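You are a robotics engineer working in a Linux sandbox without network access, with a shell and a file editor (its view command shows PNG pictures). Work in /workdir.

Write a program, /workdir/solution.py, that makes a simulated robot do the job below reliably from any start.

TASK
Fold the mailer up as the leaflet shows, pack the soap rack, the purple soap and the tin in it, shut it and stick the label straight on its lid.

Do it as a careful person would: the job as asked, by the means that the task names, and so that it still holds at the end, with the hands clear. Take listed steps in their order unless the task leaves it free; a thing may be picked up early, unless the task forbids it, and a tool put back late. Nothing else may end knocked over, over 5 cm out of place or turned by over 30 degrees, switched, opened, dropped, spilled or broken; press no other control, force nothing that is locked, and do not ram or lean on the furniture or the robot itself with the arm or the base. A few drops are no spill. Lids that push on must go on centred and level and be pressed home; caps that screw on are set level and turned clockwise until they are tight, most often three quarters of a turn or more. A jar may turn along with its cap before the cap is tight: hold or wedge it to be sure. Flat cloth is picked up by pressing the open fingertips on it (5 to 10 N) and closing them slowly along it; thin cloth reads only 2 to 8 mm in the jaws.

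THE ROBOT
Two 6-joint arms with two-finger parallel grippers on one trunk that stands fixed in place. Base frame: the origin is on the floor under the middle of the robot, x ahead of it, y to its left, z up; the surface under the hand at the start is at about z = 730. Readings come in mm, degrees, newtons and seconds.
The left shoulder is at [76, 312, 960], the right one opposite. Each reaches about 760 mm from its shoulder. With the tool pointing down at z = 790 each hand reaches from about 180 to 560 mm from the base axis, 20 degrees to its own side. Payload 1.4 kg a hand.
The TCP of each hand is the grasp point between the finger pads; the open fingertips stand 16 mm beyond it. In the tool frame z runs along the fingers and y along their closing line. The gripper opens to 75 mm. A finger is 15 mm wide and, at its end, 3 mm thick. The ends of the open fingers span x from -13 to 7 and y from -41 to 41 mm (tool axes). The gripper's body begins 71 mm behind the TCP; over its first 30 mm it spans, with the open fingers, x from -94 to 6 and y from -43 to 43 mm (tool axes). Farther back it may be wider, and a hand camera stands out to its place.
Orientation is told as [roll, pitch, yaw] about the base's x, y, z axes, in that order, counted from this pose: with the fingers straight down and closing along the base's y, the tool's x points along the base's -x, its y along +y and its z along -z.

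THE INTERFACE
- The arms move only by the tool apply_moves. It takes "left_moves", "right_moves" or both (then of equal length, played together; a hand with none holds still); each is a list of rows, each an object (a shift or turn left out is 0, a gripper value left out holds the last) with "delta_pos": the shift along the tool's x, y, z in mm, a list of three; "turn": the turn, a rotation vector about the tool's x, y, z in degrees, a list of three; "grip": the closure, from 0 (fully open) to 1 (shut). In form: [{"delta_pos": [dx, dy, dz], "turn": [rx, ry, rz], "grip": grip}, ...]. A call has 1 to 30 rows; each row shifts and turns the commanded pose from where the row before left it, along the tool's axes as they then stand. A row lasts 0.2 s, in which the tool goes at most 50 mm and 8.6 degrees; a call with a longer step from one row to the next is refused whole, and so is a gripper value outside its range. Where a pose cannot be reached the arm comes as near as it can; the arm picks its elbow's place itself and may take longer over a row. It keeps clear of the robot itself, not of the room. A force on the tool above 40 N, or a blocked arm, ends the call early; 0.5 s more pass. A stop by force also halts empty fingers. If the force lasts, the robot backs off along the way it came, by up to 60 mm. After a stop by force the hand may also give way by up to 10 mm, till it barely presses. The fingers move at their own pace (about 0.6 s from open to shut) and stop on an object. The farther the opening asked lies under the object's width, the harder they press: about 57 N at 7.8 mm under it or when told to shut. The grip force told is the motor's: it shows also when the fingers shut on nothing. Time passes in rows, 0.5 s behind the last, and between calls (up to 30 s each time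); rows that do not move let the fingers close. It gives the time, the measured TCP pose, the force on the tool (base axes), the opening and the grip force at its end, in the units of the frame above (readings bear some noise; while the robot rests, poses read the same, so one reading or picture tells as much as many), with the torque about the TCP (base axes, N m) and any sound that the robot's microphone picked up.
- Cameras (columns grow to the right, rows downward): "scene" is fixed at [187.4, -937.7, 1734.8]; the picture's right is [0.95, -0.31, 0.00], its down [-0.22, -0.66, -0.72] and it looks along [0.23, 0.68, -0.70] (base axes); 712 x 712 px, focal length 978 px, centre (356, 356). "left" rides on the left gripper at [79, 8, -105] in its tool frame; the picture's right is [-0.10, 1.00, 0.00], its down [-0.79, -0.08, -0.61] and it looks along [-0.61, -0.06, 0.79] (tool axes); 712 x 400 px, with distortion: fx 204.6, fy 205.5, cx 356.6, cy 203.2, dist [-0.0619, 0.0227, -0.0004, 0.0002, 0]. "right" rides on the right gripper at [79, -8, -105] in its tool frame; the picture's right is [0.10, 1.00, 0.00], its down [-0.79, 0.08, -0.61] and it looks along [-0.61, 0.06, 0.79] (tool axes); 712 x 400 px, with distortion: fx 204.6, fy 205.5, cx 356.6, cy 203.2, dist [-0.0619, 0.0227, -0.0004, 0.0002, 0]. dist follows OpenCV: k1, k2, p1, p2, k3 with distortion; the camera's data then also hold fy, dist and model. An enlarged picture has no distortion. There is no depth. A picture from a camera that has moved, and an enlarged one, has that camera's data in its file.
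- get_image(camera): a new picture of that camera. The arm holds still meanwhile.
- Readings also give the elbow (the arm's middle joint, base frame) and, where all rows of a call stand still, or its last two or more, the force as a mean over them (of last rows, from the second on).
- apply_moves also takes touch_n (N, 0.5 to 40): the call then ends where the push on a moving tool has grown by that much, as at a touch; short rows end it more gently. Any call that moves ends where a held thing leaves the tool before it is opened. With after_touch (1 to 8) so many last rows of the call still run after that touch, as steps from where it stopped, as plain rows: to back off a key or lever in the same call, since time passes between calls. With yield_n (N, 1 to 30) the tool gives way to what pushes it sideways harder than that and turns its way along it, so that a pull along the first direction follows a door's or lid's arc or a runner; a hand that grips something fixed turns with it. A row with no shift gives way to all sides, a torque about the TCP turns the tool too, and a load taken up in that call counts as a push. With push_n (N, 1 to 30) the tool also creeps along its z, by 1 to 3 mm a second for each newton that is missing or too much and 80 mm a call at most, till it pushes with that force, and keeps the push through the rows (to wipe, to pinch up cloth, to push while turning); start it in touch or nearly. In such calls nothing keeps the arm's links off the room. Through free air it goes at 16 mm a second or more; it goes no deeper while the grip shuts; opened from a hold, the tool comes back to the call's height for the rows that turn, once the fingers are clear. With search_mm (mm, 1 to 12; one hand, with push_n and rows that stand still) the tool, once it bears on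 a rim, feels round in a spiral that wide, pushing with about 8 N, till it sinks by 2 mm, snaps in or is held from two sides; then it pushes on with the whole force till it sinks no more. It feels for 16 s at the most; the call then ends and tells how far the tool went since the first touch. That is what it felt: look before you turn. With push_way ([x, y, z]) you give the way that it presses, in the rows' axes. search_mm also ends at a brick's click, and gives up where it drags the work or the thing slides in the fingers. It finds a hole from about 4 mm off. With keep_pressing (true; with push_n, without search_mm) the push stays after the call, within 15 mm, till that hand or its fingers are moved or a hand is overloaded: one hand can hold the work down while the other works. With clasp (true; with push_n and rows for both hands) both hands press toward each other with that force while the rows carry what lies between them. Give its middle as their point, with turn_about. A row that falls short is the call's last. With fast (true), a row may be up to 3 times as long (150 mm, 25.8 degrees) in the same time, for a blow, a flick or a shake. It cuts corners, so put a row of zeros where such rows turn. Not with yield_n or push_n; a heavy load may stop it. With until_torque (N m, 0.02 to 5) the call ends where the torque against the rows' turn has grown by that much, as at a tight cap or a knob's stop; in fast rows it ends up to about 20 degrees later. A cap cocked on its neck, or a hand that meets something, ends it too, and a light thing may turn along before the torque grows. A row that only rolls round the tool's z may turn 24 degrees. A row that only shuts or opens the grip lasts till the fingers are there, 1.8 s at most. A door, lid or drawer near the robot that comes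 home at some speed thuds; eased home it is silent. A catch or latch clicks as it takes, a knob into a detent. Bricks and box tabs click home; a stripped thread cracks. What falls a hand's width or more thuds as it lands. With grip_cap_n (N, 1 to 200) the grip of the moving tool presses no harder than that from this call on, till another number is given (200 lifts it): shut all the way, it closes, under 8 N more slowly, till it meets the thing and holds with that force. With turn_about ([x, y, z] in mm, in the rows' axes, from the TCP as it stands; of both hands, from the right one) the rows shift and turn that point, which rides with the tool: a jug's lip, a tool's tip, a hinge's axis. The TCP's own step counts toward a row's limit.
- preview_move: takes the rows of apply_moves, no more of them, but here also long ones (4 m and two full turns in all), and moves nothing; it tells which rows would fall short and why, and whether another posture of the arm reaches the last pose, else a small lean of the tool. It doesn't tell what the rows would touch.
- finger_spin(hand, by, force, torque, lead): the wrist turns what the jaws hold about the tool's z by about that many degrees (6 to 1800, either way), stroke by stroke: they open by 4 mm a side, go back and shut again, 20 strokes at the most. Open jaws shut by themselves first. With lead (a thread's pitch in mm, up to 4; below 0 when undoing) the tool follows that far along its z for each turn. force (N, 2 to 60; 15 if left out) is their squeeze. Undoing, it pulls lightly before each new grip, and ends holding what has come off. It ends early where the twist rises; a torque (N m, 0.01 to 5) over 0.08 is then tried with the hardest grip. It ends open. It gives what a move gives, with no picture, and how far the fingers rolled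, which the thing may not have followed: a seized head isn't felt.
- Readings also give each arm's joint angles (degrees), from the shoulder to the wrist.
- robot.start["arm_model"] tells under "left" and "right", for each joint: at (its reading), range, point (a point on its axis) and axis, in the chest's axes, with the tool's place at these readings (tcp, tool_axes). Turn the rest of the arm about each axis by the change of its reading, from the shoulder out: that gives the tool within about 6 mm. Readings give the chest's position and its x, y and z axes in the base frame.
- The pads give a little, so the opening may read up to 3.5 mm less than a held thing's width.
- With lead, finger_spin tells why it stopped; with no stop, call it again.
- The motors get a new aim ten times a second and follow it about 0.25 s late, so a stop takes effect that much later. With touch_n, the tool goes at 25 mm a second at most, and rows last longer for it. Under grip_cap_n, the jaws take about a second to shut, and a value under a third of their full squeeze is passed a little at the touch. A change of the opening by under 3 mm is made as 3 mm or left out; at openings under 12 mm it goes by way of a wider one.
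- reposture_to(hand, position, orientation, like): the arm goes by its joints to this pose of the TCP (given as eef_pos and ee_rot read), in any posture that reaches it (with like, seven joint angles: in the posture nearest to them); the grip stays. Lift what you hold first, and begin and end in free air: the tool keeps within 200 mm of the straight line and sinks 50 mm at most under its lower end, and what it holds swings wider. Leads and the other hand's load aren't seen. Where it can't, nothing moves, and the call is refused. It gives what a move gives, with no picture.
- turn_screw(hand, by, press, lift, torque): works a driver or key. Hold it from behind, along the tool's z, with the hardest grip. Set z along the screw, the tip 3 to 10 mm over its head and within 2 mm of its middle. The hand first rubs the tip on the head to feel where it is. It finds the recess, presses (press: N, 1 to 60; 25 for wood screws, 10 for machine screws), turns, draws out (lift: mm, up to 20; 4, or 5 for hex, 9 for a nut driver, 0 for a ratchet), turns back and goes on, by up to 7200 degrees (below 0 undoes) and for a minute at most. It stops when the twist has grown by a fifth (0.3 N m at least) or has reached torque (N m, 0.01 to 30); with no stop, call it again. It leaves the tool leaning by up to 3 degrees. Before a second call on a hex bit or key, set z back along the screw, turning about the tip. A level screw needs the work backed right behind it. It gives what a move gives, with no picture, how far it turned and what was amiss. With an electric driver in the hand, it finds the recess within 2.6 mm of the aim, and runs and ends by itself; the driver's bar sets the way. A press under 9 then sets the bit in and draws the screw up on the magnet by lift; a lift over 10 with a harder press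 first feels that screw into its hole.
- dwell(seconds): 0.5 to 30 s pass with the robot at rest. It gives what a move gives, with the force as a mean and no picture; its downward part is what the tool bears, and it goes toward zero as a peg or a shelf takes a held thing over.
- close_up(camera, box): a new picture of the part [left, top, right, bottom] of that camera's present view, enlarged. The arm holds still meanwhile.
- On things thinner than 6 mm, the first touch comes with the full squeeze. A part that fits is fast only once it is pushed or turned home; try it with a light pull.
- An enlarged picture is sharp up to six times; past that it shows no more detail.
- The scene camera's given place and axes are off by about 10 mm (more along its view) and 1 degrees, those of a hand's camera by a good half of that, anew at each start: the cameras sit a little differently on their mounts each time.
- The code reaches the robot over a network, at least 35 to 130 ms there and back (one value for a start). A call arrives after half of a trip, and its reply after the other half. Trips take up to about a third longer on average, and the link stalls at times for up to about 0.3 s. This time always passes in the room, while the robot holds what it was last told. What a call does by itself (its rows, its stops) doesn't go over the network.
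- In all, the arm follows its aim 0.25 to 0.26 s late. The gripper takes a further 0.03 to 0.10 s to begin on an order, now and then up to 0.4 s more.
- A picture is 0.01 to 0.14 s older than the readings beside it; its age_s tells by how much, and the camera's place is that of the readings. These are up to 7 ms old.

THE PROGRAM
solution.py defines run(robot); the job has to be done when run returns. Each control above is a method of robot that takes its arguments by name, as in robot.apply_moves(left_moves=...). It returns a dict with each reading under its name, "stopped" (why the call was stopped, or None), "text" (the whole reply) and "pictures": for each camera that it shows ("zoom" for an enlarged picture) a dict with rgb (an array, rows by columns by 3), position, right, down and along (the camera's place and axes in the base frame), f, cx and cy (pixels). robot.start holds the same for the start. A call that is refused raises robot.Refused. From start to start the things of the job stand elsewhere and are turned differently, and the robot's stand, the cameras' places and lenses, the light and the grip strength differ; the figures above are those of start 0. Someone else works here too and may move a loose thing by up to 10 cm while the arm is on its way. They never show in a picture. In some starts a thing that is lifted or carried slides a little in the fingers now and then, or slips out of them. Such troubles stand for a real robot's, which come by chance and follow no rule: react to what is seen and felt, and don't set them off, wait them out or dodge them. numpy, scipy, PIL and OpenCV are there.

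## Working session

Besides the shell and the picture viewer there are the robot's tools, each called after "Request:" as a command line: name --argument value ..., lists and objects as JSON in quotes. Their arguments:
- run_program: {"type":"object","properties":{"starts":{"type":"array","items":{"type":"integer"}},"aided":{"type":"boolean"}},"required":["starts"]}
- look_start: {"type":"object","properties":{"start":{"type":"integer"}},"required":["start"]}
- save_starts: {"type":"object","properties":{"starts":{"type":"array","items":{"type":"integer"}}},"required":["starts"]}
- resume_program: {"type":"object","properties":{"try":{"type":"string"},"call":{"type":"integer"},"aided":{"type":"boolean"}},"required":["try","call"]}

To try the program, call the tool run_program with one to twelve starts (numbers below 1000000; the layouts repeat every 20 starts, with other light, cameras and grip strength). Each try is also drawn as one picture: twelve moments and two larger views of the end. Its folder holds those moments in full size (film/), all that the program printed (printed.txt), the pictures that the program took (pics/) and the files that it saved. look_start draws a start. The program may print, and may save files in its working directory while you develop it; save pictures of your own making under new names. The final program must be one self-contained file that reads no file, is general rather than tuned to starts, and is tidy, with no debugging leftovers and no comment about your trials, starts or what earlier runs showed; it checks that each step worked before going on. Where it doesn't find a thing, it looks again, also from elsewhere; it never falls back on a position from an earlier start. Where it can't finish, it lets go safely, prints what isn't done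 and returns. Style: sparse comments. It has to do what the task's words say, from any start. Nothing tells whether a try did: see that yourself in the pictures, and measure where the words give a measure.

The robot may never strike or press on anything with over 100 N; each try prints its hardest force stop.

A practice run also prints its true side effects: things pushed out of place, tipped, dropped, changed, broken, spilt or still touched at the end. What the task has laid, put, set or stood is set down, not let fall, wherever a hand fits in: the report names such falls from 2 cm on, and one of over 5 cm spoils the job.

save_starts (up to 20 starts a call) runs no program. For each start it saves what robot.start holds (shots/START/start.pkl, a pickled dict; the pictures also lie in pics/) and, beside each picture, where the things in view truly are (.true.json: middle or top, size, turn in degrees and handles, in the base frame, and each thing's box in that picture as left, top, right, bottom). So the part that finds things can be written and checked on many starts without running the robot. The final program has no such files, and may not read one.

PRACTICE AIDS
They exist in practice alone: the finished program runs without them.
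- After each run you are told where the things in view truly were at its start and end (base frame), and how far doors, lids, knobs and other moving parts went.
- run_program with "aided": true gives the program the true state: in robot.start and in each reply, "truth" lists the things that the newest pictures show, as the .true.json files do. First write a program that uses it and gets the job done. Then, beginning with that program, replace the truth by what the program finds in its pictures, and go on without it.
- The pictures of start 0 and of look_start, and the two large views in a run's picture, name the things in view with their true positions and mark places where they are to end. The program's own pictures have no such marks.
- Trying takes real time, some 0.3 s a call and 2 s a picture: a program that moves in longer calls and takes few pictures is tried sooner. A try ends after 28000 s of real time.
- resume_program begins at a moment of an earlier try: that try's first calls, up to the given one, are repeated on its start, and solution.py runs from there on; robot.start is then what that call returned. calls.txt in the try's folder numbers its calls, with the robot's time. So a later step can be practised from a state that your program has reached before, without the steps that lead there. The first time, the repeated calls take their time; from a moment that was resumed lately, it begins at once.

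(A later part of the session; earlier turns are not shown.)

Request:
run_program --starts '[100,101,102,103,104,105,106,107,108,109,110,111]'

```text
start 100: the program ran to its end; ended at 887 s after 557 calls; force stops 0; side effects: none; picture: runs/082_start100/film.png
truly, at the start (base frame, mm): mailer middle [410.0, -74.0, 731.0], turned -117.0 degrees; soap rack middle [543.0, 239.0, 750.0], turned -101.0 degrees; mailer inside top [414.0, -75.0, 733.0], turned -117.0 degrees; purple soap middle [374.0, 263.0, 750.0], turned -94.0 degrees; tin middle [459.0, 251.0, 750.0], turned -108.0 degrees; label middle [437.0, -395.0, 806.0], turned -87.0 degrees; label feeder middle [474.0, -393.0, 767.0], turned -87.0 degrees; mailer right inner wall middle [324.0, -246.0, 731.0], turned to -0.0 degrees (shut 90.0, open 0.0); mailer right wall top middle [340.0, -213.0, 731.0], turned to -0.0 degrees (shut 90.0, open 0.0); order board middle [459.0, 251.0, 736.0], turned -98.0 degrees; mailer right outer wall middle [357.0, -179.0, 731.0], turned to -0.0 degrees (shut 90.0, open 0.0); mailer right back ear middle [436.0, -198.0, 731.0], turned to 0.0 degrees (shut 90.0, open 0.0); mailer right lid wing middle [507.0, -231.0, 731.0], turned to 0.0 degrees (shut 90.0, open 0.0); mailer right front ear middle [295.0, -128.0, 731.0], turned to -0.0 degrees (shut 90.0, open 0.0)
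truly, at the end (base frame, mm): mailer middle [382.0, 51.0, 731.0], turned -101.0 degrees; mailer inside top [386.0, 50.0, 733.0], turned -101.0 degrees; purple soap middle [386.0, 54.0, 757.0], turned -12.0 degrees; tin middle [386.0, 52.0, 774.0], turned -124.0 degrees; label middle [377.0, 26.0, 801.0], turned -102.0 degrees; label feeder middle [473.0, -392.0, 767.0], turned -87.0 degrees; mailer left wall top middle [398.0, 130.0, 800.0], turned to 94.6 degrees (shut 90.0, open 0.0); order board middle [459.0, 251.0, 736.0], turned -98.0 degrees; mailer left front ear middle [372.0, 135.0, 765.0], turned to 89.4 degrees (shut 90.0, open 0.0); mailer left outer wall middle [398.0, 133.0, 766.0], turned to 89.6 degrees (shut 90.0, open 0.0); mailer left lid wing middle [399.0, 120.0, 774.0], turned to 92.5 degrees (shut 90.0, open 0.0); mailer left inner wall middle [397.0, 126.0, 766.0], turned to 84.8 degrees (shut 90.0, open 0.0); mailer lid middle [382.0, 51.0, 799.0], turned to 91.4 degrees (shut 90.0, open 0.0); mailer front wall middle [337.0, 60.0, 766.0], turned to 89.3 degrees (shut 90.0, open 0.0); mailer tuck flap middle [340.0, 59.0, 766.0], turned to 88.3 degrees (shut 90.0, open 0.0); mailer right wall top middle [367.0, -28.0, 800.0], turned to 93.9 degrees (shut 90.0, open 0.0)
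truly, parts that move: mailer right inner wall turns from 90 (shut) to 0 (open) degrees: -0 at the start, -0 to 110.8 on the way, 85.5 at the end; mailer right wall top turns from 90 (shut) to 0 (open) degrees: -0 at the start, -0 to 98.3 on the way, 93.9 at the end; mailer right outer wall turns from 90 (shut) to 0 (open) degrees: -0 at the start, -1.7 to 90.4 on the way, 89.6 at the end; mailer right back ear turns from 90 (shut) to 0 (open) degrees: 0 at the start, -1.3 to 148.1 on the way, 89.4 at the end; mailer right lid wing turns from 90 (shut) to 0 (open) degrees: 0 at the start, -1.5 to 158.1 on the way, 92.4 at the end; mailer right front ear turns from 90 (shut) to 0 (open) degrees: -0 at the start, -8.9 to 149.8 on the way, 89.4 at the end; mailer back wall turns from 90 (shut) to 0 (open) degrees: -0 at the start, -1.7 to 136.8 on the way, 91.1 at the end; mailer left front ear turns from 90 (shut) to 0 (open) degrees: -0 at the start, -1.2 to 150.9 on the way, 89.4 at the end

start 101: the program ran to its end; ended at 977 s after 610 calls; force stops 0; side effects: none; picture: runs/082_start101/film.png
truly, at the start (base frame, mm): mailer middle [452.0, -55.0, 731.0], turned -89.0 degrees; soap rack middle [564.0, 272.0, 750.0], turned -83.0 degrees; mailer inside top [456.0, -55.0, 733.0], turned -89.0 degrees; purple soap middle [397.0, 243.0, 750.0], turned -76.0 degrees; tin middle [480.0, 258.0, 750.0], turned -90.0 degrees; label middle [453.0, -390.0, 806.0], turned -90.0 degrees; mailer right front ear middle [375.0, -157.0, 731.0], turned to -0.0 degrees (shut 90.0, open 0.0); mailer front wall middle [372.0, -57.0, 731.0], turned to -0.0 degrees (shut 90.0, open 0.0); mailer right outer wall middle [454.0, -173.0, 731.0], turned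 to -0.0 degrees (shut 90.0, open 0.0); mailer right wall top middle [455.0, -211.0, 731.0], turned to -0.0 degrees (shut 90.0, open 0.0); mailer left front ear middle [371.0, 43.0, 731.0], turned to -0.0 degrees (shut 90.0, open 0.0); mailer right inner wall middle [456.0, -248.0, 731.0], turned to -0.0 degrees (shut 90.0, open 0.0); mailer right back ear middle [532.0, -154.0, 731.0], turned to 0.0 degrees (shut 90.0, open 0.0); mailer back wall middle [532.0, -54.0, 731.0], turned to -0.0 degrees (shut 90.0, open 0.0); mailer left outer wall middle [449.0, 63.0, 731.0], turned to -0.0 degrees (shut 90.0, open 0.0); mailer left wall top middle [449.0, 100.0, 731.0], turned to 0.0 degrees (shut 90.0, open 0.0)
truly, at the end (base frame, mm): mailer middle [377.0, 44.0, 731.0], turned -103.0 degrees; mailer inside top [381.0, 43.0, 733.0], turned -103.0 degrees; purple soap middle [383.0, 44.0, 757.0], turned -14.0 degrees; tin middle [383.0, 44.0, 774.0], turned -109.0 degrees; label middle [369.0, 23.0, 801.0], turned -102.0 degrees; mailer left wall top middle [394.0, 122.0, 800.0], turned to 93.1 degrees (shut 90.0, open 0.0); label feeder middle [490.0, -390.0, 767.0], turned -90.0 degrees; mailer left front ear middle [369.0, 128.0, 765.0], turned to 89.4 degrees (shut 90.0, open 0.0); mailer left outer wall middle [395.0, 125.0, 766.0], turned to 89.6 degrees (shut 90.0, open 0.0); order board middle [480.0, 258.0, 736.0], turned -80.0 degrees; mailer left lid wing middle [395.0, 113.0, 774.0], turned to 90.7 degrees (shut 90.0, open 0.0); mailer left inner wall middle [393.0, 118.0, 767.0], turned to 86.3 degrees (shut 90.0, open 0.0); mailer lid middle [377.0, 44.0, 798.0], turned to 91.5 degrees (shut 90.0, open 0.0); mailer front wall middle [332.0, 54.0,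 766.0], turned to 89.3 degrees (shut 90.0, open 0.0); mailer tuck flap middle [335.0, 53.0, 766.0], turned to 88.1 degrees (shut 90.0, open 0.0); mailer right wall top middle [359.0, -35.0, 800.0], turned to 94.3 degrees (shut 90.0, open 0.0)
truly, parts that move: mailer right front ear turns from 90 (shut) to 0 (open) degrees: -0 at the start, -9.9 to 159 on the way, 89.4 at the end; mailer front wall turns from 90 (shut) to 0 (open) degrees: -0 at the start, -4.7 to 140.3 on the way, 89.3 at the end; mailer right outer wall turns from 90 (shut) to 0 (open) degrees: -0 at the start, -1.9 to 90.4 on the way, 89.6 at the end; mailer right wall top turns from 90 (shut) to 0 (open) degrees: -0 at the start, -0 to 99.3 on the way, 94.3 at the end; mailer left front ear turns from 90 (shut) to 0 (open) degrees: -0 at the start, -1.2 to 149.2 on the way, 89.4 at the end; mailer right inner wall turns from 90 (shut) to 0 (open) degrees: -0 at the start, -0 to 110.2 on the way, 85.1 at the end; mailer right back ear turns from 90 (shut) to 0 (open) degrees: 0 at the start, -2.2 to 146.3 on the way, 89.4 at the end; mailer back wall turns from 90 (shut) to 0 (open) degrees: -0 at the start, -1.3 to 136.2 on the way, 91.1 at the end

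start 102: the program ran to its end; ended at 957 s after 577 calls; force stops 1, the hardest at 40 N; side effects: none; picture: runs/082_start102/film.png
truly, at the start (base frame, mm): mailer middle [404.0, -31.0, 731.0], turned -61.0 degrees; soap rack middle [529.0, 230.0, 750.0], turned -105.0 degrees; mailer inside top [408.0, -29.0, 733.0], turned -61.0 degrees; purple soap middle [363.0, 267.0, 750.0], turned -98.0 degrees; tin middle [446.0, 249.0, 750.0], turned -112.0 degrees; label middle [453.0, -390.0, 806.0], turned -90.0 degrees; mailer front wall middle [335.0, -70.0, 731.0], turned to -0.0 degrees (shut 90.0, open 0.0); mailer right front ear middle [385.0, -157.0, 731.0], turned to -0.0 degrees (shut 90.0, open 0.0); mailer left front ear middle [287.0, 18.0, 731.0], turned to -0.0 degrees (shut 90.0, open 0.0); mailer right outer wall middle [462.0, -134.0, 731.0], turned to -0.0 degrees (shut 90.0, open 0.0); mailer right wall top middle [480.0, -167.0, 731.0], turned to -0.0 degrees (shut 90.0, open 0.0); mailer left outer wall middle [347.0, 72.0, 731.0], turned to -0.0 degrees (shut 90.0, open 0.0); mailer left inner wall middle [310.0, 137.0, 731.0], turned to 0.0 degrees (shut 90.0, open 0.0); mailer back wall middle [474.0, 8.0, 731.0], turned to -0.0 degrees (shut 90.0, open 0.0); mailer right inner wall middle [498.0, -199.0, 731.0], turned to -0.0 degrees (shut 90.0, open 0.0); mailer left wall top middle [328.0, 105.0, 731.0], turned to 0.0 degrees (shut 90.0, open 0.0)
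truly, at the end (base frame, mm): mailer middle [383.0, 50.0, 731.0], turned -102.0 degrees; mailer inside top [387.0, 49.0, 733.0], turned -102.0 degrees; purple soap middle [388.0, 52.0, 757.0], turned -13.0 degrees; tin middle [387.0, 52.0, 774.0], turned -128.0 degrees; label middle [376.0, 24.0, 800.0], turned -101.0 degrees; mailer left wall top middle [400.0, 128.0, 800.0], turned to 91.4 degrees (shut 90.0, open 0.0); order board middle [446.0, 249.0, 736.0], turned -102.0 degrees; label feeder middle [490.0, -390.0, 767.0], turned -90.0 degrees; mailer left front ear middle [374.0, 134.0, 765.0], turned to 89.4 degrees (shut 90.0, open 0.0); mailer left outer wall middle [400.0, 132.0, 766.0], turned to 89.6 degrees (shut 90.0, open 0.0); mailer left lid wing middle [400.0, 119.0, 774.0], turned to 91.2 degrees (shut 90.0, open 0.0); mailer left inner wall middle [399.0, 125.0, 767.0], turned to 88.0 degrees (shut 90.0, open 0.0); mailer lid middle [384.0, 50.0, 798.0], turned to 91.5 degrees (shut 90.0, open 0.0); mailer front wall middle [338.0, 59.0, 766.0], turned to 89.3 degrees (shut 90.0, open 0.0); mailer tuck flap middle [341.0, 59.0, 766.0], turned to 88.1 degrees (shut 90.0, open 0.0); mailer right wall top middle [367.0, -29.0, 800.0], turned to 93.7 degrees (shut 90.0, open 0.0)
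truly, parts that move: mailer front wall turns from 90 (shut) to 0 (open) degrees: -0 at the start, -5.9 to 139.7 on the way, 89.3 at the end; mailer right front ear turns from 90 (shut) to 0 (open) degrees: -0 at the start, -8.4 to 154.9 on the way, 89.4 at the end; mailer left front ear turns from 90 (shut) to 0 (open) degrees: -0 at the start, -1.2 to 147.2 on the way, 89.4 at the end; mailer right outer wall turns from 90 (shut) to 0 (open) degrees: -0 at the start, -2.1 to 90.4 on the way, 89.6 at the end; mailer right wall top turns from 90 (shut) to 0 (open) degrees: -0 at the start, -0 to 99.7 on the way, 93.7 at the end; mailer left outer wall turns from 90 (shut) to 0 (open) degrees: -0 at the start, -1.9 to 90.4 on the way, 89.6 at the end; mailer left inner wall turns from 90 (shut) to 0 (open) degrees: 0 at the start, 0 to 105.7 on the way, 88 at the end; mailer back wall turns from 90 (shut) to 0 (open) degrees: -0 at the start, -1.8 to 138 on the way, 91.1 at the end

start 103: the program ran to its end; ended at 946 s after 600 calls; force stops 0; side effects: none; picture: runs/082_start103/film.png
truly, at the start (base frame, mm): mailer middle [409.0, -107.0, 731.0], turned -120.0 degrees; soap rack middle [528.0, 260.0, 750.0], turned -92.0 degrees; mailer inside top [412.0, -109.0, 733.0], turned -120.0 degrees; purple soap middle [358.0, 258.0, 750.0], turned -85.0 degrees; tin middle [443.0, 259.0, 750.0], turned -99.0 degrees; label middle [436.0, -388.0, 806.0], turned -94.0 degrees; mailer right outer wall middle [350.0, -210.0, 731.0], turned to -0.0 degrees (shut 90.0, open 0.0); mailer right front ear middle [291.0, -155.0, 731.0], turned to -0.0 degrees (shut 90.0, open 0.0); mailer right wall top middle [331.0, -243.0, 731.0], turned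 to -0.0 degrees (shut 90.0, open 0.0); mailer right back ear middle [427.0, -233.0, 731.0], turned to 0.0 degrees (shut 90.0, open 0.0); mailer front wall middle [339.0, -68.0, 731.0], turned to -0.0 degrees (shut 90.0, open 0.0); order board middle [443.0, 259.0, 736.0], turned -89.0 degrees; mailer back wall middle [478.0, -147.0, 731.0], turned to -0.0 degrees (shut 90.0, open 0.0); mailer right inner wall middle [313.0, -275.0, 731.0], turned to -0.0 degrees (shut 90.0, open 0.0); mailer right lid wing middle [497.0, -269.0, 731.0], turned to 0.0 degrees (shut 90.0, open 0.0); mailer left front ear middle [390.0, 18.0, 731.0], turned to -0.0 degrees (shut 90.0, open 0.0)
truly, at the end (base frame, mm): mailer middle [388.0, 55.0, 731.0], turned -103.0 degrees; mailer inside top [392.0, 54.0, 733.0], turned -103.0 degrees; purple soap middle [395.0, 58.0, 757.0], turned -15.0 degrees; tin middle [393.0, 58.0, 774.0], turned -113.0 degrees; label middle [381.0, 29.0, 800.0], turned -102.0 degrees; label feeder middle [473.0, -391.0, 767.0], turned -95.0 degrees; order board middle [443.0, 259.0, 736.0], turned -89.0 degrees; mailer left wall top middle [406.0, 133.0, 800.0], turned to 93.2 degrees (shut 90.0, open 0.0); mailer left front ear middle [381.0, 139.0, 765.0], turned to 89.4 degrees (shut 90.0, open 0.0); mailer left outer wall middle [407.0, 137.0, 766.0], turned to 89.6 degrees (shut 90.0, open 0.0); mailer left lid wing middle [407.0, 124.0, 774.0], turned to 92.8 degrees (shut 90.0, open 0.0); mailer left inner wall middle [405.0, 130.0, 767.0], turned to 86.2 degrees (shut 90.0, open 0.0); mailer lid middle [389.0, 55.0, 799.0], turned to 91.2 degrees (shut 90.0, open 0.0); mailer front wall middle [344.0, 65.0, 766.0], turned to 89.3 degrees (shut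 90.0, open 0.0); mailer tuck flap middle [347.0, 65.0, 766.0], turned to 88.5 degrees (shut 90.0, open 0.0); mailer right wall top middle [371.0, -23.0, 800.0], turned to 93.4 degrees (shut 90.0, open 0.0)
truly, parts that move: mailer right outer wall turns from 90 (shut) to 0 (open) degrees: -0 at the start, -1.6 to 90.4 on the way, 89.6 at the end; mailer right front ear turns from 90 (shut) to 0 (open) degrees: -0 at the start, -8 to 152.7 on the way, 89.4 at the end; mailer right wall top turns from 90 (shut) to 0 (open) degrees: -0 at the start, -0 to 98.4 on the way, 93.4 at the end; mailer right back ear turns from 90 (shut) to 0 (open) degrees: 0 at the start, -1.3 to 148.4 on the way, 89.4 at the end; mailer front wall turns from 90 (shut) to 0 (open) degrees: -0 at the start, -8.5 to 139.7 on the way, 89.3 at the end; mailer back wall turns from 90 (shut) to 0 (open) degrees: -0 at the start, -1.7 to 136.4 on the way, 91.1 at the end; mailer right inner wall turns from 90 (shut) to 0 (open) degrees: -0 at the start, -0 to 110.6 on the way, 85.9 at the end; mailer right lid wing turns from 90 (shut) to 0 (open) degrees: 0 at the start, -1.3 to 157.1 on the way, 91.7 at the end

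start 104: the program ran to its end; ended at 882 s after 558 calls; force stops 0; side effects: none; picture: runs/082_start104/film.png
truly, at the start (base frame, mm): mailer middle [380.0, -53.0, 731.0], turned -72.0 degrees; soap rack middle [545.0, 260.0, 750.0], turned -93.0 degrees; mailer inside top [384.0, -52.0, 733.0], turned -72.0 degrees; purple soap middle [375.0, 260.0, 750.0], turned -86.0 degrees; tin middle [460.0, 260.0, 750.0], turned -100.0 degrees; label middle [431.0, -389.0, 806.0], turned -97.0 degrees; mailer right front ear middle [336.0, -172.0, 731.0], turned to -0.0 degrees (shut 90.0, open 0.0); mailer right outer wall middle [417.0, -165.0, 731.0], turned to -0.0 degrees (shut 90.0, open 0.0); mailer right wall top middle [428.0, -201.0, 731.0], turned to -0.0 degrees (shut 90.0, open 0.0); mailer front wall middle [304.0, -77.0, 731.0], turned to -0.0 degrees (shut 90.0, open 0.0); mailer right inner wall middle [440.0, -236.0, 731.0], turned to -0.0 degrees (shut 90.0, open 0.0); mailer right back ear middle [485.0, -124.0, 731.0], turned to 0.0 degrees (shut 90.0, open 0.0); mailer back wall middle [456.0, -28.0, 731.0], turned to -0.0 degrees (shut 90.0, open 0.0); mailer left front ear middle [275.0, 18.0, 731.0], turned to -0.0 degrees (shut 90.0, open 0.0); mailer right lid wing middle [559.0, -97.0, 731.0], turned to 0.0 degrees (shut 90.0, open 0.0); mailer left outer wall middle [344.0, 59.0, 731.0], turned to -0.0 degrees (shut 90.0, open 0.0)
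truly, at the end (base frame, mm): mailer middle [396.0, 46.0, 731.0], turned -101.0 degrees; purple soap middle [398.0, 48.0, 757.0], turned -13.0 degrees; tin middle [397.0, 49.0, 774.0], turned -115.0 degrees; label middle [387.0, 25.0, 800.0], turned -102.0 degrees; label feeder middle [467.0, -394.0, 767.0], turned -97.0 degrees; mailer left wall top middle [411.0, 125.0, 800.0], turned to 92.8 degrees (shut 90.0, open 0.0); order board middle [460.0, 260.0, 736.0], turned -90.0 degrees; mailer left front ear middle [386.0, 130.0, 765.0], turned to 89.4 degrees (shut 90.0, open 0.0); mailer left outer wall middle [412.0, 128.0, 766.0], turned to 89.6 degrees (shut 90.0, open 0.0); mailer left lid wing middle [412.0, 116.0, 774.0], turned to 91.6 degrees (shut 90.0, open 0.0); mailer left inner wall middle [411.0, 121.0, 767.0], turned to 86.6 degrees (shut 90.0, open 0.0); mailer lid middle [396.0, 46.0, 798.0], turned to 91.5 degrees (shut 90.0, open 0.0); mailer front wall middle [351.0, 55.0, 766.0], turned to 89.3 degrees (shut 90.0, open 0.0); mailer tuck flap middle [353.0, 55.0, 766.0], turned to 88.1 degrees (shut 90.0, open 0.0); mailer right wall top middle [380.0, -32.0, 800.0], turned to 94.2 degrees (shut 90.0, open 0.0); mailer right outer wall middle [379.0, -35.0, 766.0], turned to 89.6 degrees (shut 90.0, open 0.0)
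truly, parts that move: mailer right front ear turns from 90 (shut) to 0 (open) degrees: -0 at the start, -6.9 to 152.5 on the way, 89.4 at the end; mailer right outer wall turns from 90 (shut) to 0 (open) degrees: -0 at the start, -1.9 to 90.4 on the way, 89.6 at the end; mailer right wall top turns from 90 (shut) to 0 (open) degrees: -0 at the start, -0 to 99.7 on the way, 94.2 at the end; mailer front wall turns from 90 (shut) to 0 (open) degrees: -0 at the start, -7.7 to 139.5 on the way, 89.3 at the end; mailer right inner wall turns from 90 (shut) to 0 (open) degrees: -0 at the start, -0 to 110.8 on the way, 85.1 at the end; mailer right back ear turns from 90 (shut) to 0 (open) degrees: 0 at the start, -6.2 to 152 on the way, 89.4 at the end; mailer back wall turns from 90 (shut) to 0 (open) degrees: -0 at the start, -2.9 to 126.9 on the way, 91.1 at the end; mailer left front ear turns from 90 (shut) to 0 (open) degrees: -0 at the start, -1.2 to 146.9 on the way, 89.4 at the end

start 105: the program ran to its end; ended at 946 s after 574 calls; force stops 0; side effects: none; picture: runs/082_start105/film.png
truly, at the start (base frame, mm): mailer middle [433.0, -77.0, 731.0], turned -74.0 degrees; soap rack middle [529.0, 256.0, 750.0], turned -93.0 degrees; mailer inside top [437.0, -76.0, 733.0], turned -74.0 degrees; purple soap middle [359.0, 254.0, 750.0], turned -86.0 degrees; tin middle [444.0, 255.0, 750.0], turned -100.0 degrees; label middle [442.0, -396.0, 806.0], turned -88.0 degrees; mailer left inner wall middle [380.0, 108.0, 731.0], turned to -0.0 degrees (shut 90.0, open 0.0); mailer left wall top middle [390.0, 73.0, 731.0], turned to -0.0 degrees (shut 90.0, open 0.0); order board middle [444.0, 255.0, 736.0], turned -90.0 degrees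; mailer left outer wall middle [400.0, 36.0, 731.0], turned to -0.0 degrees (shut 90.0, open 0.0); mailer left front ear middle [330.0, -3.0, 731.0], turned to -0.0 degrees (shut 90.0, open 0.0); mailer left back ear middle [481.0, 40.0, 731.0], turned to 0.0 degrees (shut 90.0, open 0.0); mailer left lid wing middle [557.0, 59.0, 731.0], turned to 0.0 degrees (shut 90.0, open 0.0); label feeder middle [479.0, -395.0, 767.0], turned -88.0 degrees; mailer front wall middle [356.0, -99.0, 731.0], turned to -0.0 degrees (shut 90.0, open 0.0); mailer back wall middle [510.0, -55.0, 731.0], turned to -0.0 degrees (shut 90.0, open 0.0)
truly, at the end (base frame, mm): mailer middle [387.0, 49.0, 731.0], turned -103.0 degrees; mailer inside top [390.0, 48.0, 733.0], turned -103.0 degrees; purple soap middle [392.0, 52.0, 757.0], turned -18.0 degrees; tin middle [389.0, 51.0, 774.0], turned -115.0 degrees; label middle [380.0, 26.0, 800.0], turned -103.0 degrees; label feeder middle [479.0, -395.0, 767.0], turned -88.0 degrees; order board middle [444.0, 255.0, 736.0], turned -90.0 degrees; mailer left wall top middle [405.0, 127.0, 800.0], turned to 91.7 degrees (shut 90.0, open 0.0); mailer left front ear middle [379.0, 133.0, 765.0], turned to 89.4 degrees (shut 90.0, open 0.0); mailer left outer wall middle [405.0, 130.0, 766.0], turned to 89.6 degrees (shut 90.0, open 0.0); mailer left lid wing middle [405.0, 118.0, 774.0], turned to 90.8 degrees (shut 90.0, open 0.0); mailer left inner wall middle [404.0, 123.0, 767.0], turned to 87.7 degrees (shut 90.0, open 0.0); mailer lid middle [387.0, 49.0, 798.0], turned to 91.5 degrees (shut 90.0, open 0.0); mailer right wall top middle [368.0, -29.0, 800.0], turned to 92.2 degrees (shut 90.0, open 0.0); mailer front wall middle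 [342.0, 59.0, 766.0], turned to 89.3 degrees (shut 90.0, open 0.0); mailer tuck flap middle [345.0, 58.0, 766.0], turned to 88.1 degrees (shut 90.0, open 0.0)
truly, parts that move: mailer left inner wall turns from 90 (shut) to 0 (open) degrees: -0 at the start, -0 to 103.8 on the way, 87.7 at the end; mailer left wall top turns from 90 (shut) to 0 (open) degrees: -0 at the start, -0 to 98.4 on the way, 91.7 at the end; mailer left outer wall turns from 90 (shut) to 0 (open) degrees: -0 at the start, -1.6 to 90.4 on the way, 89.6 at the end; mailer left front ear turns from 90 (shut) to 0 (open) degrees: -0 at the start, -1.2 to 141.6 on the way, 89.4 at the end; mailer left back ear turns from 90 (shut) to 0 (open) degrees: 0 at the start, -4.2 to 140.8 on the way, 89.4 at the end; mailer left lid wing turns from 90 (shut) to 0 (open) degrees: 0 at the start, -12.3 to 156.3 on the way, 90.8 at the end; mailer front wall turns from 90 (shut) to 0 (open) degrees: -0 at the start, -8 to 139.9 on the way, 89.3 at the end; mailer back wall turns from 90 (shut) to 0 (open) degrees: -0 at the start, -3.1 to 137.7 on the way, 91.1 at the end

start 106: the program ran to its end; ended at 929 s after 570 calls; force stops 0; side effects: none; picture: runs/082_start106/film.png
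truly, at the start (base frame, mm): mailer middle [396.0, -96.0, 731.0], turned -85.0 degrees; soap rack middle [529.0, 255.0, 750.0], turned -96.0 degrees; mailer inside top [400.0, -96.0, 733.0], turned -85.0 degrees; purple soap middle [360.0, 263.0, 750.0], turned -89.0 degrees; tin middle [444.0, 259.0, 750.0], turned -103.0 degrees; label middle [457.0, -390.0, 806.0], turned -94.0 degrees; mailer front wall middle [316.0, -102.0, 731.0], turned to -0.0 degrees (shut 90.0, open 0.0); mailer right front ear middle [326.0, -202.0, 731.0], turned to -0.0 degrees (shut 90.0, open 0.0); mailer left inner wall middle [380.0, 96.0, 731.0], turned to -0.0 degrees (shut 90.0, open 0.0); order board middle [444.0, 259.0, 736.0], turned -93.0 degrees; mailer left front ear middle [310.0, -3.0, 731.0], turned to -0.0 degrees (shut 90.0, open 0.0); mailer left wall top middle [383.0, 59.0, 731.0], turned to -0.0 degrees (shut 90.0, open 0.0); mailer right outer wall middle [406.0, -213.0, 731.0], turned to -0.0 degrees (shut 90.0, open 0.0); mailer left outer wall middle [386.0, 22.0, 731.0], turned to -0.0 degrees (shut 90.0, open 0.0); mailer right wall top middle [409.0, -251.0, 731.0], turned to -0.0 degrees (shut 90.0, open 0.0); mailer back wall middle [476.0, -89.0, 731.0], turned to -0.0 degrees (shut 90.0, open 0.0)
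truly, at the end (base frame, mm): mailer middle [380.0, 41.0, 731.0], turned -106.0 degrees; mailer inside top [384.0, 40.0, 733.0], turned -106.0 degrees; purple soap middle [387.0, 42.0, 757.0], turned -17.0 degrees; tin middle [386.0, 42.0, 774.0], turned -121.0 degrees; label middle [374.0, 21.0, 800.0], turned -105.0 degrees; order board middle [445.0, 259.0, 736.0], turned -93.0 degrees; mailer left wall top middle [402.0, 118.0, 801.0], turned to 89.1 degrees (shut 90.0, open 0.0); label feeder middle [493.0, -392.0, 767.0], turned -94.0 degrees; mailer left front ear middle [377.0, 125.0, 765.0], turned to 89.4 degrees (shut 90.0, open 0.0); mailer left outer wall middle [403.0, 121.0, 766.0], turned to 89.6 degrees (shut 90.0, open 0.0); mailer left lid wing middle [402.0, 109.0, 774.0], turned to 90.9 degrees (shut 90.0, open 0.0); mailer left inner wall middle [401.0, 114.0, 767.0], turned to 90.3 degrees (shut 90.0, open 0.0); mailer lid middle [381.0, 41.0, 799.0], turned to 91.4 degrees (shut 90.0, open 0.0); mailer front wall middle [336.0, 53.0, 766.0], turned to 89.3 degrees (shut 90.0, open 0.0); mailer tuck flap middle [339.0, 52.0, 766.0], turned to 88.2 degrees (shut 90.0, open 0.0); mailer right wall top middle [359.0, -36.0, 800.0], turned to 91.4 degrees (shut 90.0, open 0.0)
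truly, parts that move: mailer front wall turns from 90 (shut) to 0 (open) degrees: -0 at the start, -6.6 to 139.8 on the way, 89.3 at the end; mailer right front ear turns from 90 (shut) to 0 (open) degrees: -0 at the start, -8.5 to 158.6 on the way, 89.4 at the end; mailer left inner wall turns from 90 (shut) to 0 (open) degrees: -0 at the start, -0 to 109.8 on the way, 90.3 at the end; mailer left front ear turns from 90 (shut) to 0 (open) degrees: -0 at the start, -1.2 to 146.5 on the way, 89.4 at the end; mailer left wall top turns from 90 (shut) to 0 (open) degrees: -0 at the start, -0 to 98.8 on the way, 89.1 at the end; mailer right outer wall turns from 90 (shut) to 0 (open) degrees: -0 at the start, -2.2 to 90.4 on the way, 89.6 at the end; mailer left outer wall turns from 90 (shut) to 0 (open) degrees: -0 at the start, -1.9 to 90.4 on the way, 89.6 at the end; mailer right wall top turns from 90 (shut) to 0 (open) degrees: -0 at the start, -0 to 99.5 on the way, 91.4 at the end

start 107: the program ran to its end; ended at 927 s after 555 calls; force stops 0; side effects: none; picture: runs/082_start107/film.png
truly, at the start (base frame, mm): mailer middle [374.0, -87.0, 731.0], turned -58.0 degrees; soap rack middle [539.0, 243.0, 750.0], turned -97.0 degrees; mailer inside top [378.0, -85.0, 733.0], turned -58.0 degrees; purple soap middle [369.0, 256.0, 750.0], turned -90.0 degrees; tin middle [454.0, 250.0, 750.0], turned -104.0 degrees; label middle [451.0, -395.0, 806.0], turned -88.0 degrees; mailer left front ear middle [255.0, -43.0, 731.0], turned to -0.0 degrees (shut 90.0, open 0.0); mailer front wall middle [306.0, -128.0, 731.0], turned to -0.0 degrees (shut 90.0, open 0.0); mailer left inner wall middle [273.0, 77.0, 731.0], turned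 to -0.0 degrees (shut 90.0, open 0.0); mailer left outer wall middle [312.0, 14.0, 731.0], turned to -0.0 degrees (shut 90.0, open 0.0); mailer left wall top middle [293.0, 46.0, 731.0], turned to -0.0 degrees (shut 90.0, open 0.0); mailer left back ear middle [389.0, 39.0, 731.0], turned to 0.0 degrees (shut 90.0, open 0.0); mailer right front ear middle [360.0, -213.0, 731.0], turned to -0.0 degrees (shut 90.0, open 0.0); mailer back wall middle [442.0, -45.0, 731.0], turned to -0.0 degrees (shut 90.0, open 0.0); mailer left lid wing middle [457.0, 78.0, 731.0], turned to 0.0 degrees (shut 90.0, open 0.0); order board middle [454.0, 250.0, 736.0], turned -94.0 degrees
truly, at the end (base frame, mm): mailer middle [384.0, 43.0, 731.0], turned -104.0 degrees; mailer inside top [388.0, 42.0, 733.0], turned -104.0 degrees; purple soap middle [385.0, 44.0, 757.0], turned -16.0 degrees; tin middle [386.0, 44.0, 774.0], turned -120.0 degrees; label middle [378.0, 22.0, 800.0], turned -104.0 degrees; mailer left wall top middle [404.0, 121.0, 800.0], turned to 94.6 degrees (shut 90.0, open 0.0); label feeder middle [491.0, -394.0, 767.0], turned -88.0 degrees; order board middle [454.0, 250.0, 736.0], turned -94.0 degrees; mailer left front ear middle [379.0, 127.0, 765.0], turned to 89.4 degrees (shut 90.0, open 0.0); mailer left outer wall middle [405.0, 124.0, 766.0], turned to 89.6 degrees (shut 90.0, open 0.0); mailer left lid wing middle [405.0, 112.0, 774.0], turned to 90.1 degrees (shut 90.0, open 0.0); mailer left inner wall middle [403.0, 117.0, 766.0], turned to 84.8 degrees (shut 90.0, open 0.0); mailer lid middle [385.0, 43.0, 799.0], turned to 91.5 degrees (shut 90.0, open 0.0); mailer front wall middle [340.0, 55.0, 766.0], turned to 89.3 degrees (shut 90.0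, open 0.0); mailer tuck flap middle [343.0, 54.0, 766.0], turned to 88.2 degrees (shut 90.0, open 0.0); mailer right wall top middle [365.0, -34.0, 800.0], turned to 94.7 degrees (shut 90.0, open 0.0)
truly, parts that move: mailer left front ear turns from 90 (shut) to 0 (open) degrees: -0 at the start, -1.2 to 150.9 on the way, 89.4 at the end; mailer front wall turns from 90 (shut) to 0 (open) degrees: -0 at the start, -5.8 to 139.3 on the way, 89.3 at the end; mailer left inner wall turns from 90 (shut) to 0 (open) degrees: -0 at the start, -0 to 110.4 on the way, 84.8 at the end; mailer left outer wall turns from 90 (shut) to 0 (open) degrees: -0 at the start, -1.8 to 90.4 on the way, 89.6 at the end; mailer left wall top turns from 90 (shut) to 0 (open) degrees: -0 at the start, -0 to 99.8 on the way, 94.6 at the end; mailer left back ear turns from 90 (shut) to 0 (open) degrees: 0 at the start, -5 to 146.2 on the way, 89.4 at the end; mailer right front ear turns from 90 (shut) to 0 (open) degrees: -0 at the start, -7.3 to 156.8 on the way, 89.4 at the end; mailer back wall turns from 90 (shut) to 0 (open) degrees: -0 at the start, -2 to 138.2 on the way, 91.1 at the end

start 108: the program ran to its end; ended at 918 s after 559 calls; force stops 0; side effects: none; picture: runs/082_start108/film.png
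truly, at the start (base frame, mm): mailer middle [418.0, -85.0, 731.0], turned -84.0 degrees; soap rack middle [563.0, 266.0, 750.0], turned -88.0 degrees; mailer inside top [422.0, -85.0, 733.0], turned -84.0 degrees; purple soap middle [394.0, 252.0, 750.0], turned -81.0 degrees; tin middle [479.0, 259.0, 750.0], turned -95.0 degrees; label middle [437.0, -385.0, 806.0], turned -100.0 degrees; mailer right front ear middle [351.0, -193.0, 731.0], turned to -0.0 degrees (shut 90.0, open 0.0); mailer front wall middle [339.0, -94.0, 731.0], turned to -0.0 degrees (shut 90.0, open 0.0); mailer right outer wall middle [431.0, -203.0, 731.0], turned to -0.0 degrees (shut 90.0, open 0.0); mailer right wall top middle [435.0, -240.0, 731.0], turned to -0.0 degrees (shut 90.0, open 0.0); mailer right inner wall middle [439.0, -277.0, 731.0], turned to -0.0 degrees (shut 90.0, open 0.0); mailer right back ear middle [506.0, -176.0, 731.0], turned to 0.0 degrees (shut 90.0, open 0.0); mailer back wall middle [497.0, -77.0, 731.0], turned to -0.0 degrees (shut 90.0, open 0.0); mailer left front ear middle [329.0, 5.0, 731.0], turned to -0.0 degrees (shut 90.0, open 0.0); mailer left outer wall middle [405.0, 32.0, 731.0], turned to -0.0 degrees (shut 90.0, open 0.0); mailer right lid wing middle [584.0, -165.0, 731.0], turned to 0.0 degrees (shut 90.0, open 0.0)
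truly, at the end (base frame, mm): mailer middle [382.0, 37.0, 731.0], turned -105.0 degrees; mailer inside top [386.0, 36.0, 733.0], turned -105.0 degrees; purple soap middle [388.0, 38.0, 757.0], turned -16.0 degrees; tin middle [387.0, 39.0, 774.0], turned -114.0 degrees; label middle [376.0, 15.0, 800.0], turned -104.0 degrees; label feeder middle [474.0, -392.0, 767.0], turned -100.0 degrees; mailer left wall top middle [402.0, 115.0, 800.0], turned to 92.9 degrees (shut 90.0, open 0.0); order board middle [479.0, 259.0, 736.0], turned -85.0 degrees; mailer left front ear middle [377.0, 121.0, 765.0], turned to 89.4 degrees (shut 90.0, open 0.0); mailer left outer wall middle [403.0, 118.0, 766.0], turned to 89.6 degrees (shut 90.0, open 0.0); mailer left lid wing middle [403.0, 106.0, 774.0], turned to 89.1 degrees (shut 90.0, open 0.0); mailer left inner wall middle [401.0, 111.0, 767.0], turned to 86.5 degrees (shut 90.0, open 0.0); mailer lid middle [382.0, 37.0, 798.0], turned to 91.5 degrees (shut 90.0, open 0.0); mailer right wall top middle [362.0, -40.0, 800.0], turned to 94.5 degrees (shut 90.0, open 0.0); mailer front wall middle [338.0, 49.0, 766.0], turned to 89.3 degrees (shut 90.0, open 0.0); mailer tuck flap middle [340.0, 48.0, 766.0], turned to 88.1 degrees (shut 90.0, open 0.0)
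truly, parts that move: mailer right front ear turns from 90 (shut) to 0 (open) degrees: -0 at the start, -10.7 to 155.1 on the way, 89.4 at the end; mailer front wall turns from 90 (shut) to 0 (open) degrees: -0 at the start, -6.3 to 140.7 on the way, 89.3 at the end; mailer right outer wall turns from 90 (shut) to 0 (open) degrees: -0 at the start, -1.7 to 90.4 on the way, 89.6 at the end; mailer right wall top turns from 90 (shut) to 0 (open) degrees: -0 at the start, -0 to 98.2 on the way, 94.5 at the end; mailer right inner wall turns from 90 (shut) to 0 (open) degrees: -0 at the start, -0 to 105.4 on the way, 84.8 at the end; mailer right back ear turns from 90 (shut) to 0 (open) degrees: 0 at the start, -1.3 to 148 on the way, 89.4 at the end; mailer back wall turns from 90 (shut) to 0 (open) degrees: -0 at the start, -2.2 to 136.3 on the way, 91.1 at the end; mailer left front ear turns from 90 (shut) to 0 (open) degrees: -0 at the start, -1.2 to 150.1 on the way, 89.4 at the end

start 109: the program ran to its end; ended at 904 s after 567 calls; force stops 0; side effects: none; picture: runs/082_start109/film.png
truly, at the start (base frame, mm): mailer middle [428.0, -51.0, 731.0], turned -129.0 degrees; soap rack middle [531.0, 275.0, 750.0], turned -82.0 degrees; mailer inside top [431.0, -53.0, 733.0], turned -129.0 degrees; purple soap middle [364.0, 243.0, 750.0], turned -75.0 degrees; tin middle [448.0, 259.0, 750.0], turned -89.0 degrees; label middle [453.0, -390.0, 806.0], turned -90.0 degrees; mailer right front ear middle [305.0, -80.0, 731.0], turned to -0.0 degrees (shut 90.0, open 0.0); mailer right outer wall middle [354.0, -143.0, 731.0], turned to -0.0 degrees (shut 90.0, open 0.0); mailer right wall top middle [331.0, -173.0, 731.0],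 turned to -0.0 degrees (shut 90.0, open 0.0); mailer front wall middle [366.0, -1.0, 731.0], turned to -0.0 degrees (shut 90.0, open 0.0); order board middle [448.0, 259.0, 736.0], turned -79.0 degrees; mailer right inner wall middle [308.0, -201.0, 731.0], turned to -0.0 degrees (shut 90.0, open 0.0); mailer right back ear middle [427.0, -178.0, 731.0], turned to 0.0 degrees (shut 90.0, open 0.0); mailer left front ear middle [430.0, 76.0, 731.0], turned to -0.0 degrees (shut 90.0, open 0.0); mailer back wall middle [491.0, -101.0, 731.0], turned to -0.0 degrees (shut 90.0, open 0.0); mailer left wall top middle [526.0, 71.0, 731.0], turned to -0.0 degrees (shut 90.0, open 0.0)
truly, at the end (base frame, mm): mailer middle [377.0, 41.0, 731.0], turned -100.0 degrees; mailer inside top [381.0, 40.0, 733.0], turned -100.0 degrees; purple soap middle [381.0, 44.0, 757.0], turned -9.0 degrees; tin middle [396.0, 39.0, 774.0], turned -108.0 degrees; label middle [373.0, 16.0, 800.0], turned -100.0 degrees; label feeder middle [490.0, -389.0, 767.0], turned -90.0 degrees; mailer left wall top middle [390.0, 120.0, 800.0], turned to 92.8 degrees (shut 90.0, open 0.0); order board middle [448.0, 259.0, 736.0], turned -79.0 degrees; mailer left front ear middle [365.0, 124.0, 765.0], turned to 89.4 degrees (shut 90.0, open 0.0); mailer left outer wall middle [391.0, 123.0, 766.0], turned to 89.6 degrees (shut 90.0, open 0.0); mailer left lid wing middle [392.0, 111.0, 774.0], turned to 90.9 degrees (shut 90.0, open 0.0); mailer left inner wall middle [390.0, 116.0, 767.0], turned to 86.6 degrees (shut 90.0, open 0.0); mailer right wall top middle [364.0, -39.0, 801.0], turned to 85.5 degrees (shut 90.0, open 0.0); mailer lid middle [377.0, 41.0, 798.0], turned to 91.5 degrees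 (shut 90.0, open 0.0); mailer front wall middle [332.0, 48.0, 766.0], turned to 89.3 degrees (shut 90.0, open 0.0); mailer tuck flap middle [335.0, 48.0, 766.0], turned to 88.1 degrees (shut 90.0, open 0.0)
truly, parts that move: mailer right front ear turns from 90 (shut) to 0 (open) degrees: -0 at the start, -8.8 to 158 on the way, 89.4 at the end; mailer right outer wall turns from 90 (shut) to 0 (open) degrees: -0 at the start, -1.9 to 90.4 on the way, 89.6 at the end; mailer right wall top turns from 90 (shut) to 0 (open) degrees: -0 at the start, -0 to 98.1 on the way, 85.5 at the end; mailer front wall turns from 90 (shut) to 0 (open) degrees: -0 at the start, -6.1 to 139.7 on the way, 89.3 at the end; mailer right inner wall turns from 90 (shut) to 0 (open) degrees: -0 at the start, -0 to 110.5 on the way, 93.9 at the end; mailer right back ear turns from 90 (shut) to 0 (open) degrees: 0 at the start, -1.2 to 146.1 on the way, 89.4 at the end; mailer left front ear turns from 90 (shut) to 0 (open) degrees: -0 at the start, -1.1 to 144.9 on the way, 89.4 at the end; mailer back wall turns from 90 (shut) to 0 (open) degrees: -0 at the start, -1.9 to 120.9 on the way, 91.1 at the end

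start 110: the program ran to its end; ended at 892 s after 567 calls; force stops 0; side effects: none; picture: runs/082_start110/film.png
truly, at the start (base frame, mm): mailer middle [411.0, -102.0, 731.0], turned -58.0 degrees; soap rack middle [549.0, 253.0, 750.0], turned -96.0 degrees; mailer inside top [415.0, -100.0, 733.0], turned -58.0 degrees; purple soap middle [379.0, 263.0, 750.0], turned -89.0 degrees; tin middle [464.0, 258.0, 750.0], turned -103.0 degrees; label middle [453.0, -390.0, 806.0], turned -90.0 degrees; mailer front wall middle [343.0, -144.0, 731.0], turned to -0.0 degrees (shut 90.0, open 0.0); mailer left front ear middle [292.0, -59.0, 731.0], turned to -0.0 degrees (shut 90.0, open 0.0); mailer right front ear middle [397.0, -229.0, 731.0], turned to -0.0 degrees (shut 90.0, open 0.0); mailer left outer wall middle [349.0, -2.0, 731.0], turned to -0.0 degrees (shut 90.0, open 0.0); mailer left wall top middle [329.0, 30.0, 731.0], turned to -0.0 degrees (shut 90.0, open 0.0); mailer right outer wall middle [473.0, -203.0, 731.0], turned to -0.0 degrees (shut 90.0, open 0.0); mailer back wall middle [480.0, -60.0, 731.0], turned to -0.0 degrees (shut 90.0, open 0.0); mailer left inner wall middle [310.0, 62.0, 731.0], turned to -0.0 degrees (shut 90.0, open 0.0); mailer left back ear middle [426.0, 24.0, 731.0], turned to 0.0 degrees (shut 90.0, open 0.0); mailer right wall top middle [493.0, -235.0, 731.0], turned to -0.0 degrees (shut 90.0, open 0.0)
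truly, at the end (base frame, mm): mailer middle [389.0, 48.0, 731.0], turned -101.0 degrees; purple soap middle [390.0, 51.0, 757.0], turned -12.0 degrees; tin middle [390.0, 53.0, 774.0], turned -121.0 degrees; label middle [382.0, 27.0, 800.0], turned -101.0 degrees; label feeder middle [490.0, -390.0, 767.0], turned -90.0 degrees; mailer left wall top middle [404.0, 126.0, 800.0], turned to 93.2 degrees (shut 90.0, open 0.0); order board middle [464.0, 258.0, 736.0], turned -93.0 degrees; mailer left front ear middle [378.0, 131.0, 765.0], turned to 89.4 degrees (shut 90.0, open 0.0); mailer left outer wall middle [405.0, 130.0, 766.0], turned to 89.6 degrees (shut 90.0, open 0.0); mailer left lid wing middle [405.0, 118.0, 774.0], turned to 90.8 degrees (shut 90.0, open 0.0); mailer left inner wall middle [403.0, 123.0, 767.0], turned to 86.2 degrees (shut 90.0, open 0.0); mailer lid middle [389.0, 48.0, 798.0], turned to 91.5 degrees (shut 90.0, open 0.0); mailer front wall middle [344.0, 56.0, 766.0], turned to 89.3 degrees (shut 90.0, open 0.0); mailer tuck flap middle [347.0, 56.0, 766.0], turned to 88.1 degrees (shut 90.0, open 0.0); mailer right wall top middle [374.0, -31.0, 800.0], turned to 94.6 degrees (shut 90.0, open 0.0); mailer right outer wall middle [374.0, -34.0, 766.0], turned to 89.6 degrees (shut 90.0, open 0.0)
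truly, parts that move: mailer front wall turns from 90 (shut) to 0 (open) degrees: -0 at the start, -7.5 to 139.4 on the way, 89.3 at the end; mailer left front ear turns from 90 (shut) to 0 (open) degrees: -0 at the start, -1.2 to 142.9 on the way, 89.4 at the end; mailer right front ear turns from 90 (shut) to 0 (open) degrees: -0 at the start, -7 to 154.4 on the way, 89.4 at the end; mailer left outer wall turns from 90 (shut) to 0 (open) degrees: -0 at the start, -1.8 to 90.4 on the way, 89.6 at the end; mailer left wall top turns from 90 (shut) to 0 (open) degrees: -0 at the start, -0 to 99.2 on the way, 93.2 at the end; mailer right outer wall turns from 90 (shut) to 0 (open) degrees: -0 at the start, -2 to 90.4 on the way, 89.6 at the end; mailer back wall turns from 90 (shut) to 0 (open) degrees: -0 at the start, -2.2 to 138.6 on the way, 91.1 at the end; mailer left inner wall turns from 90 (shut) to 0 (open) degrees: -0 at the start, -0 to 107.8 on the way, 86.2 at the end

start 111: the program ran to its end; ended at 876 s after 559 calls; force stops 0; side effects: none; picture: runs/082_start111/film.png
truly, at the start (base frame, mm): mailer middle [404.0, -81.0, 731.0], turned -92.0 degrees; soap rack middle [545.0, 254.0, 750.0], turned -89.0 degrees; mailer inside top [408.0, -82.0, 733.0], turned -92.0 degrees; purple soap middle [375.0, 242.0, 750.0], turned -82.0 degrees; tin middle [460.0, 248.0, 750.0], turned -96.0 degrees; label middle [453.0, -390.0, 806.0], turned -90.0 degrees; mailer right front ear middle [322.0, -178.0, 731.0], turned to -0.0 degrees (shut 90.0, open 0.0); mailer right outer wall middle [399.0, -199.0, 731.0], turned to -0.0 degrees (shut 90.0, open 0.0); mailer right wall top middle [398.0, -237.0, 731.0], turned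 to -0.0 degrees (shut 90.0, open 0.0); mailer front wall middle [324.0, -79.0, 731.0], turned to -0.0 degrees (shut 90.0, open 0.0); mailer right inner wall middle [397.0, -274.0, 731.0], turned to -0.0 degrees (shut 90.0, open 0.0); mailer right back ear middle [478.0, -184.0, 731.0], turned to 0.0 degrees (shut 90.0, open 0.0); mailer back wall middle [484.0, -84.0, 731.0], turned to -0.0 degrees (shut 90.0, open 0.0); mailer left front ear middle [329.0, 21.0, 731.0], turned to -0.0 degrees (shut 90.0, open 0.0); mailer right lid wing middle [557.0, -184.0, 731.0], turned to 0.0 degrees (shut 90.0, open 0.0); mailer left outer wall middle [408.0, 36.0, 731.0], turned to -0.0 degrees (shut 90.0, open 0.0)
truly, at the end (base frame, mm): mailer middle [395.0, 53.0, 731.0], turned -101.0 degrees; mailer inside top [399.0, 53.0, 733.0], turned -101.0 degrees; purple soap middle [403.0, 55.0, 757.0], turned -15.0 degrees; tin middle [396.0, 56.0, 774.0], turned -113.0 degrees; label middle [389.0, 30.0, 800.0], turned -102.0 degrees; label feeder middle [490.0, -390.0, 767.0], turned -90.0 degrees; mailer left wall top middle [411.0, 132.0, 800.0], turned to 92.9 degrees (shut 90.0, open 0.0); order board middle [460.0, 248.0, 736.0], turned -86.0 degrees; mailer left front ear middle [385.0, 137.0, 765.0], turned to 89.4 degrees (shut 90.0, open 0.0); mailer left outer wall middle [411.0, 135.0, 766.0], turned to 89.6 degrees (shut 90.0, open 0.0); mailer left lid wing middle [412.0, 124.0, 774.0], turned to 89.1 degrees (shut 90.0, open 0.0); mailer left inner wall middle [410.0, 128.0, 767.0], turned to 86.5 degrees (shut 90.0, open 0.0); mailer lid middle [395.0, 53.0, 798.0], turned to 91.5 degrees (shut 90.0, open 0.0); mailer front wall middle [350.0, 62.0, 766.0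], turned to 89.3 degrees (shut 90.0, open 0.0); mailer tuck flap middle [353.0, 62.0, 766.0], turned to 88.1 degrees (shut 90.0, open 0.0); mailer right wall top middle [379.0, -25.0, 800.0], turned to 92.9 degrees (shut 90.0, open 0.0)
truly, parts that move: mailer right front ear turns from 90 (shut) to 0 (open) degrees: -0 at the start, -7.3 to 158.6 on the way, 89.4 at the end; mailer right outer wall turns from 90 (shut) to 0 (open) degrees: -0 at the start, -1.7 to 90.4 on the way, 89.6 at the end; mailer right wall top turns from 90 (shut) to 0 (open) degrees: -0 at the start, -0 to 98.3 on the way, 92.9 at the end; mailer front wall turns from 90 (shut) to 0 (open) degrees: -0 at the start, -9.3 to 139.4 on the way, 89.3 at the end; mailer right inner wall turns from 90 (shut) to 0 (open) degrees: -0 at the start, -0 to 108.7 on the way, 86.5 at the end; mailer right back ear turns from 90 (shut) to 0 (open) degrees: 0 at the start, -2.9 to 148 on the way, 89.4 at the end; mailer back wall turns from 90 (shut) to 0 (open) degrees: -0 at the start, -2.7 to 115.1 on the way, 91.1 at the end; mailer left front ear turns from 90 (shut) to 0 (open) degrees: -0 at the start, -1.2 to 140.5 on the way, 89.4 at the end
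```

```bash
cd /workdir && cat src/a_core.py src/b_vision.py src/c_job.py | cmp - solution.py && cmp solution.py runs/082_start100/solution.py && echo "solution.py = the version tried"
wc -c runs/082_start*/printed.txt
python3 - <<'E'
import numpy as np
D={100:(382,51,-101,377,26,-102,386,54,386,52),101:(377,44,-103,369,23,-102,383,44,383,44),102:(383,50,-102,376,24,-101,388,52,387,52),103:(388,55,-103,381,29,-102,395,58,393,58),
104:(396,46,-101,387,25,-102,398,48,397,49),105:(387,49,-103,380,26,-103,392,52,389,51),106:(380,41,-106,374,21,-105,387,42,386,42),107:(384,43,-104,378,22,-104,385,44,386,44),
108:(382,37,-105,376,15,-104,388,38,387,39),109:(377,41,-100,373,16,-100,381,44,396,39),110:(389,48,-101,382,27,-101,390,51,390,53),111:(395,53,-101,389,30,-102,403,55,396,56)}
for s,(x,y,a,lx,ly,la,sx,sy,tx,ty) in D.items():
    t=np.radians(a+90); R=np.array([[np.cos(t),np.sin(t)],[-np.sin(t),np.cos(t)]])
    print(s,'label error',(R@[lx-x,ly-y]-[0,-21]).round(1),'skew',la-a,'soap',(R@[sx-x,sy-y]).round(),'tin',(R@[tx-x,ty-y]).round())
E
ls runs/082_start102 runs/082_start102/film; head -3 runs/082_start102/calls.txt; grep -v -E "s (apply_moves|get_image|close_up|dwell|reposture_to)$" runs/082_start102/calls.txt | head
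```

```text
solution.py = the version tried
0 runs/082_start100/printed.txt
0 runs/082_start101/printed.txt
0 runs/082_start102/printed.txt
0 runs/082_start103/printed.txt
0 runs/082_start104/printed.txt
0 runs/082_start105/printed.txt
0 runs/082_start106/printed.txt
0 runs/082_start107/printed.txt
0 runs/082_start108/printed.txt
0 runs/082_start109/printed.txt
0 runs/082_start110/printed.txt
0 runs/082_start111/printed.txt
0 total
100 label error [-0.1 -4.5] skew -1 soap [3. 4.] tin [4. 2.]
101 label error [-3.1 -1.3] skew 1 soap [6. 1.] tin [6. 1.]
102 label error [-1.4 -5.9] skew 1 soap [4. 3.] tin [3. 3.]
103 label error [-1.  -5.9] skew 1 soap [6. 4.] tin [4. 4.]
104 label error [-4.8 -1.3] skew -1 soap [2. 2.] tin [0. 3.]
105 label error [-1.6 -3. ] skew 0 soap [4. 4.] tin [1. 2.]
106 label error [-0.3  0.1] skew 1 soap [6. 3.] tin [5. 3.]
107 label error [-0.7 -0.8] skew 0 soap [1. 1.] tin [2. 1.]
108 label error [-0.1 -1.8] skew 1 soap [6. 3.] tin [4. 3.]
109 label error [ 0.4 -4.3] skew 0 soap [3. 4.] tin [19.  1.]
110 label error [-2.9 -0.9] skew 0 soap [0. 3.] tin [0. 5.]
111 label error [-1.5 -2.7] skew -1 soap [7. 3.] tin [0. 3.]
runs/082_start102:
calls.txt
film
film.png
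pics
printed.txt
solution.py

runs/082_start102/film:
00_0s.png
01_37s.png
02_81s.png
03_110s.png
04_160s.png
05_225s.png
06_317s.png
07_443s.png
08_613s.png
09_720s.png
10_845s.png
11_957s.png
1 2.5 s apply_moves
2 6.1 s apply_moves
3 6.3 s get_image
```

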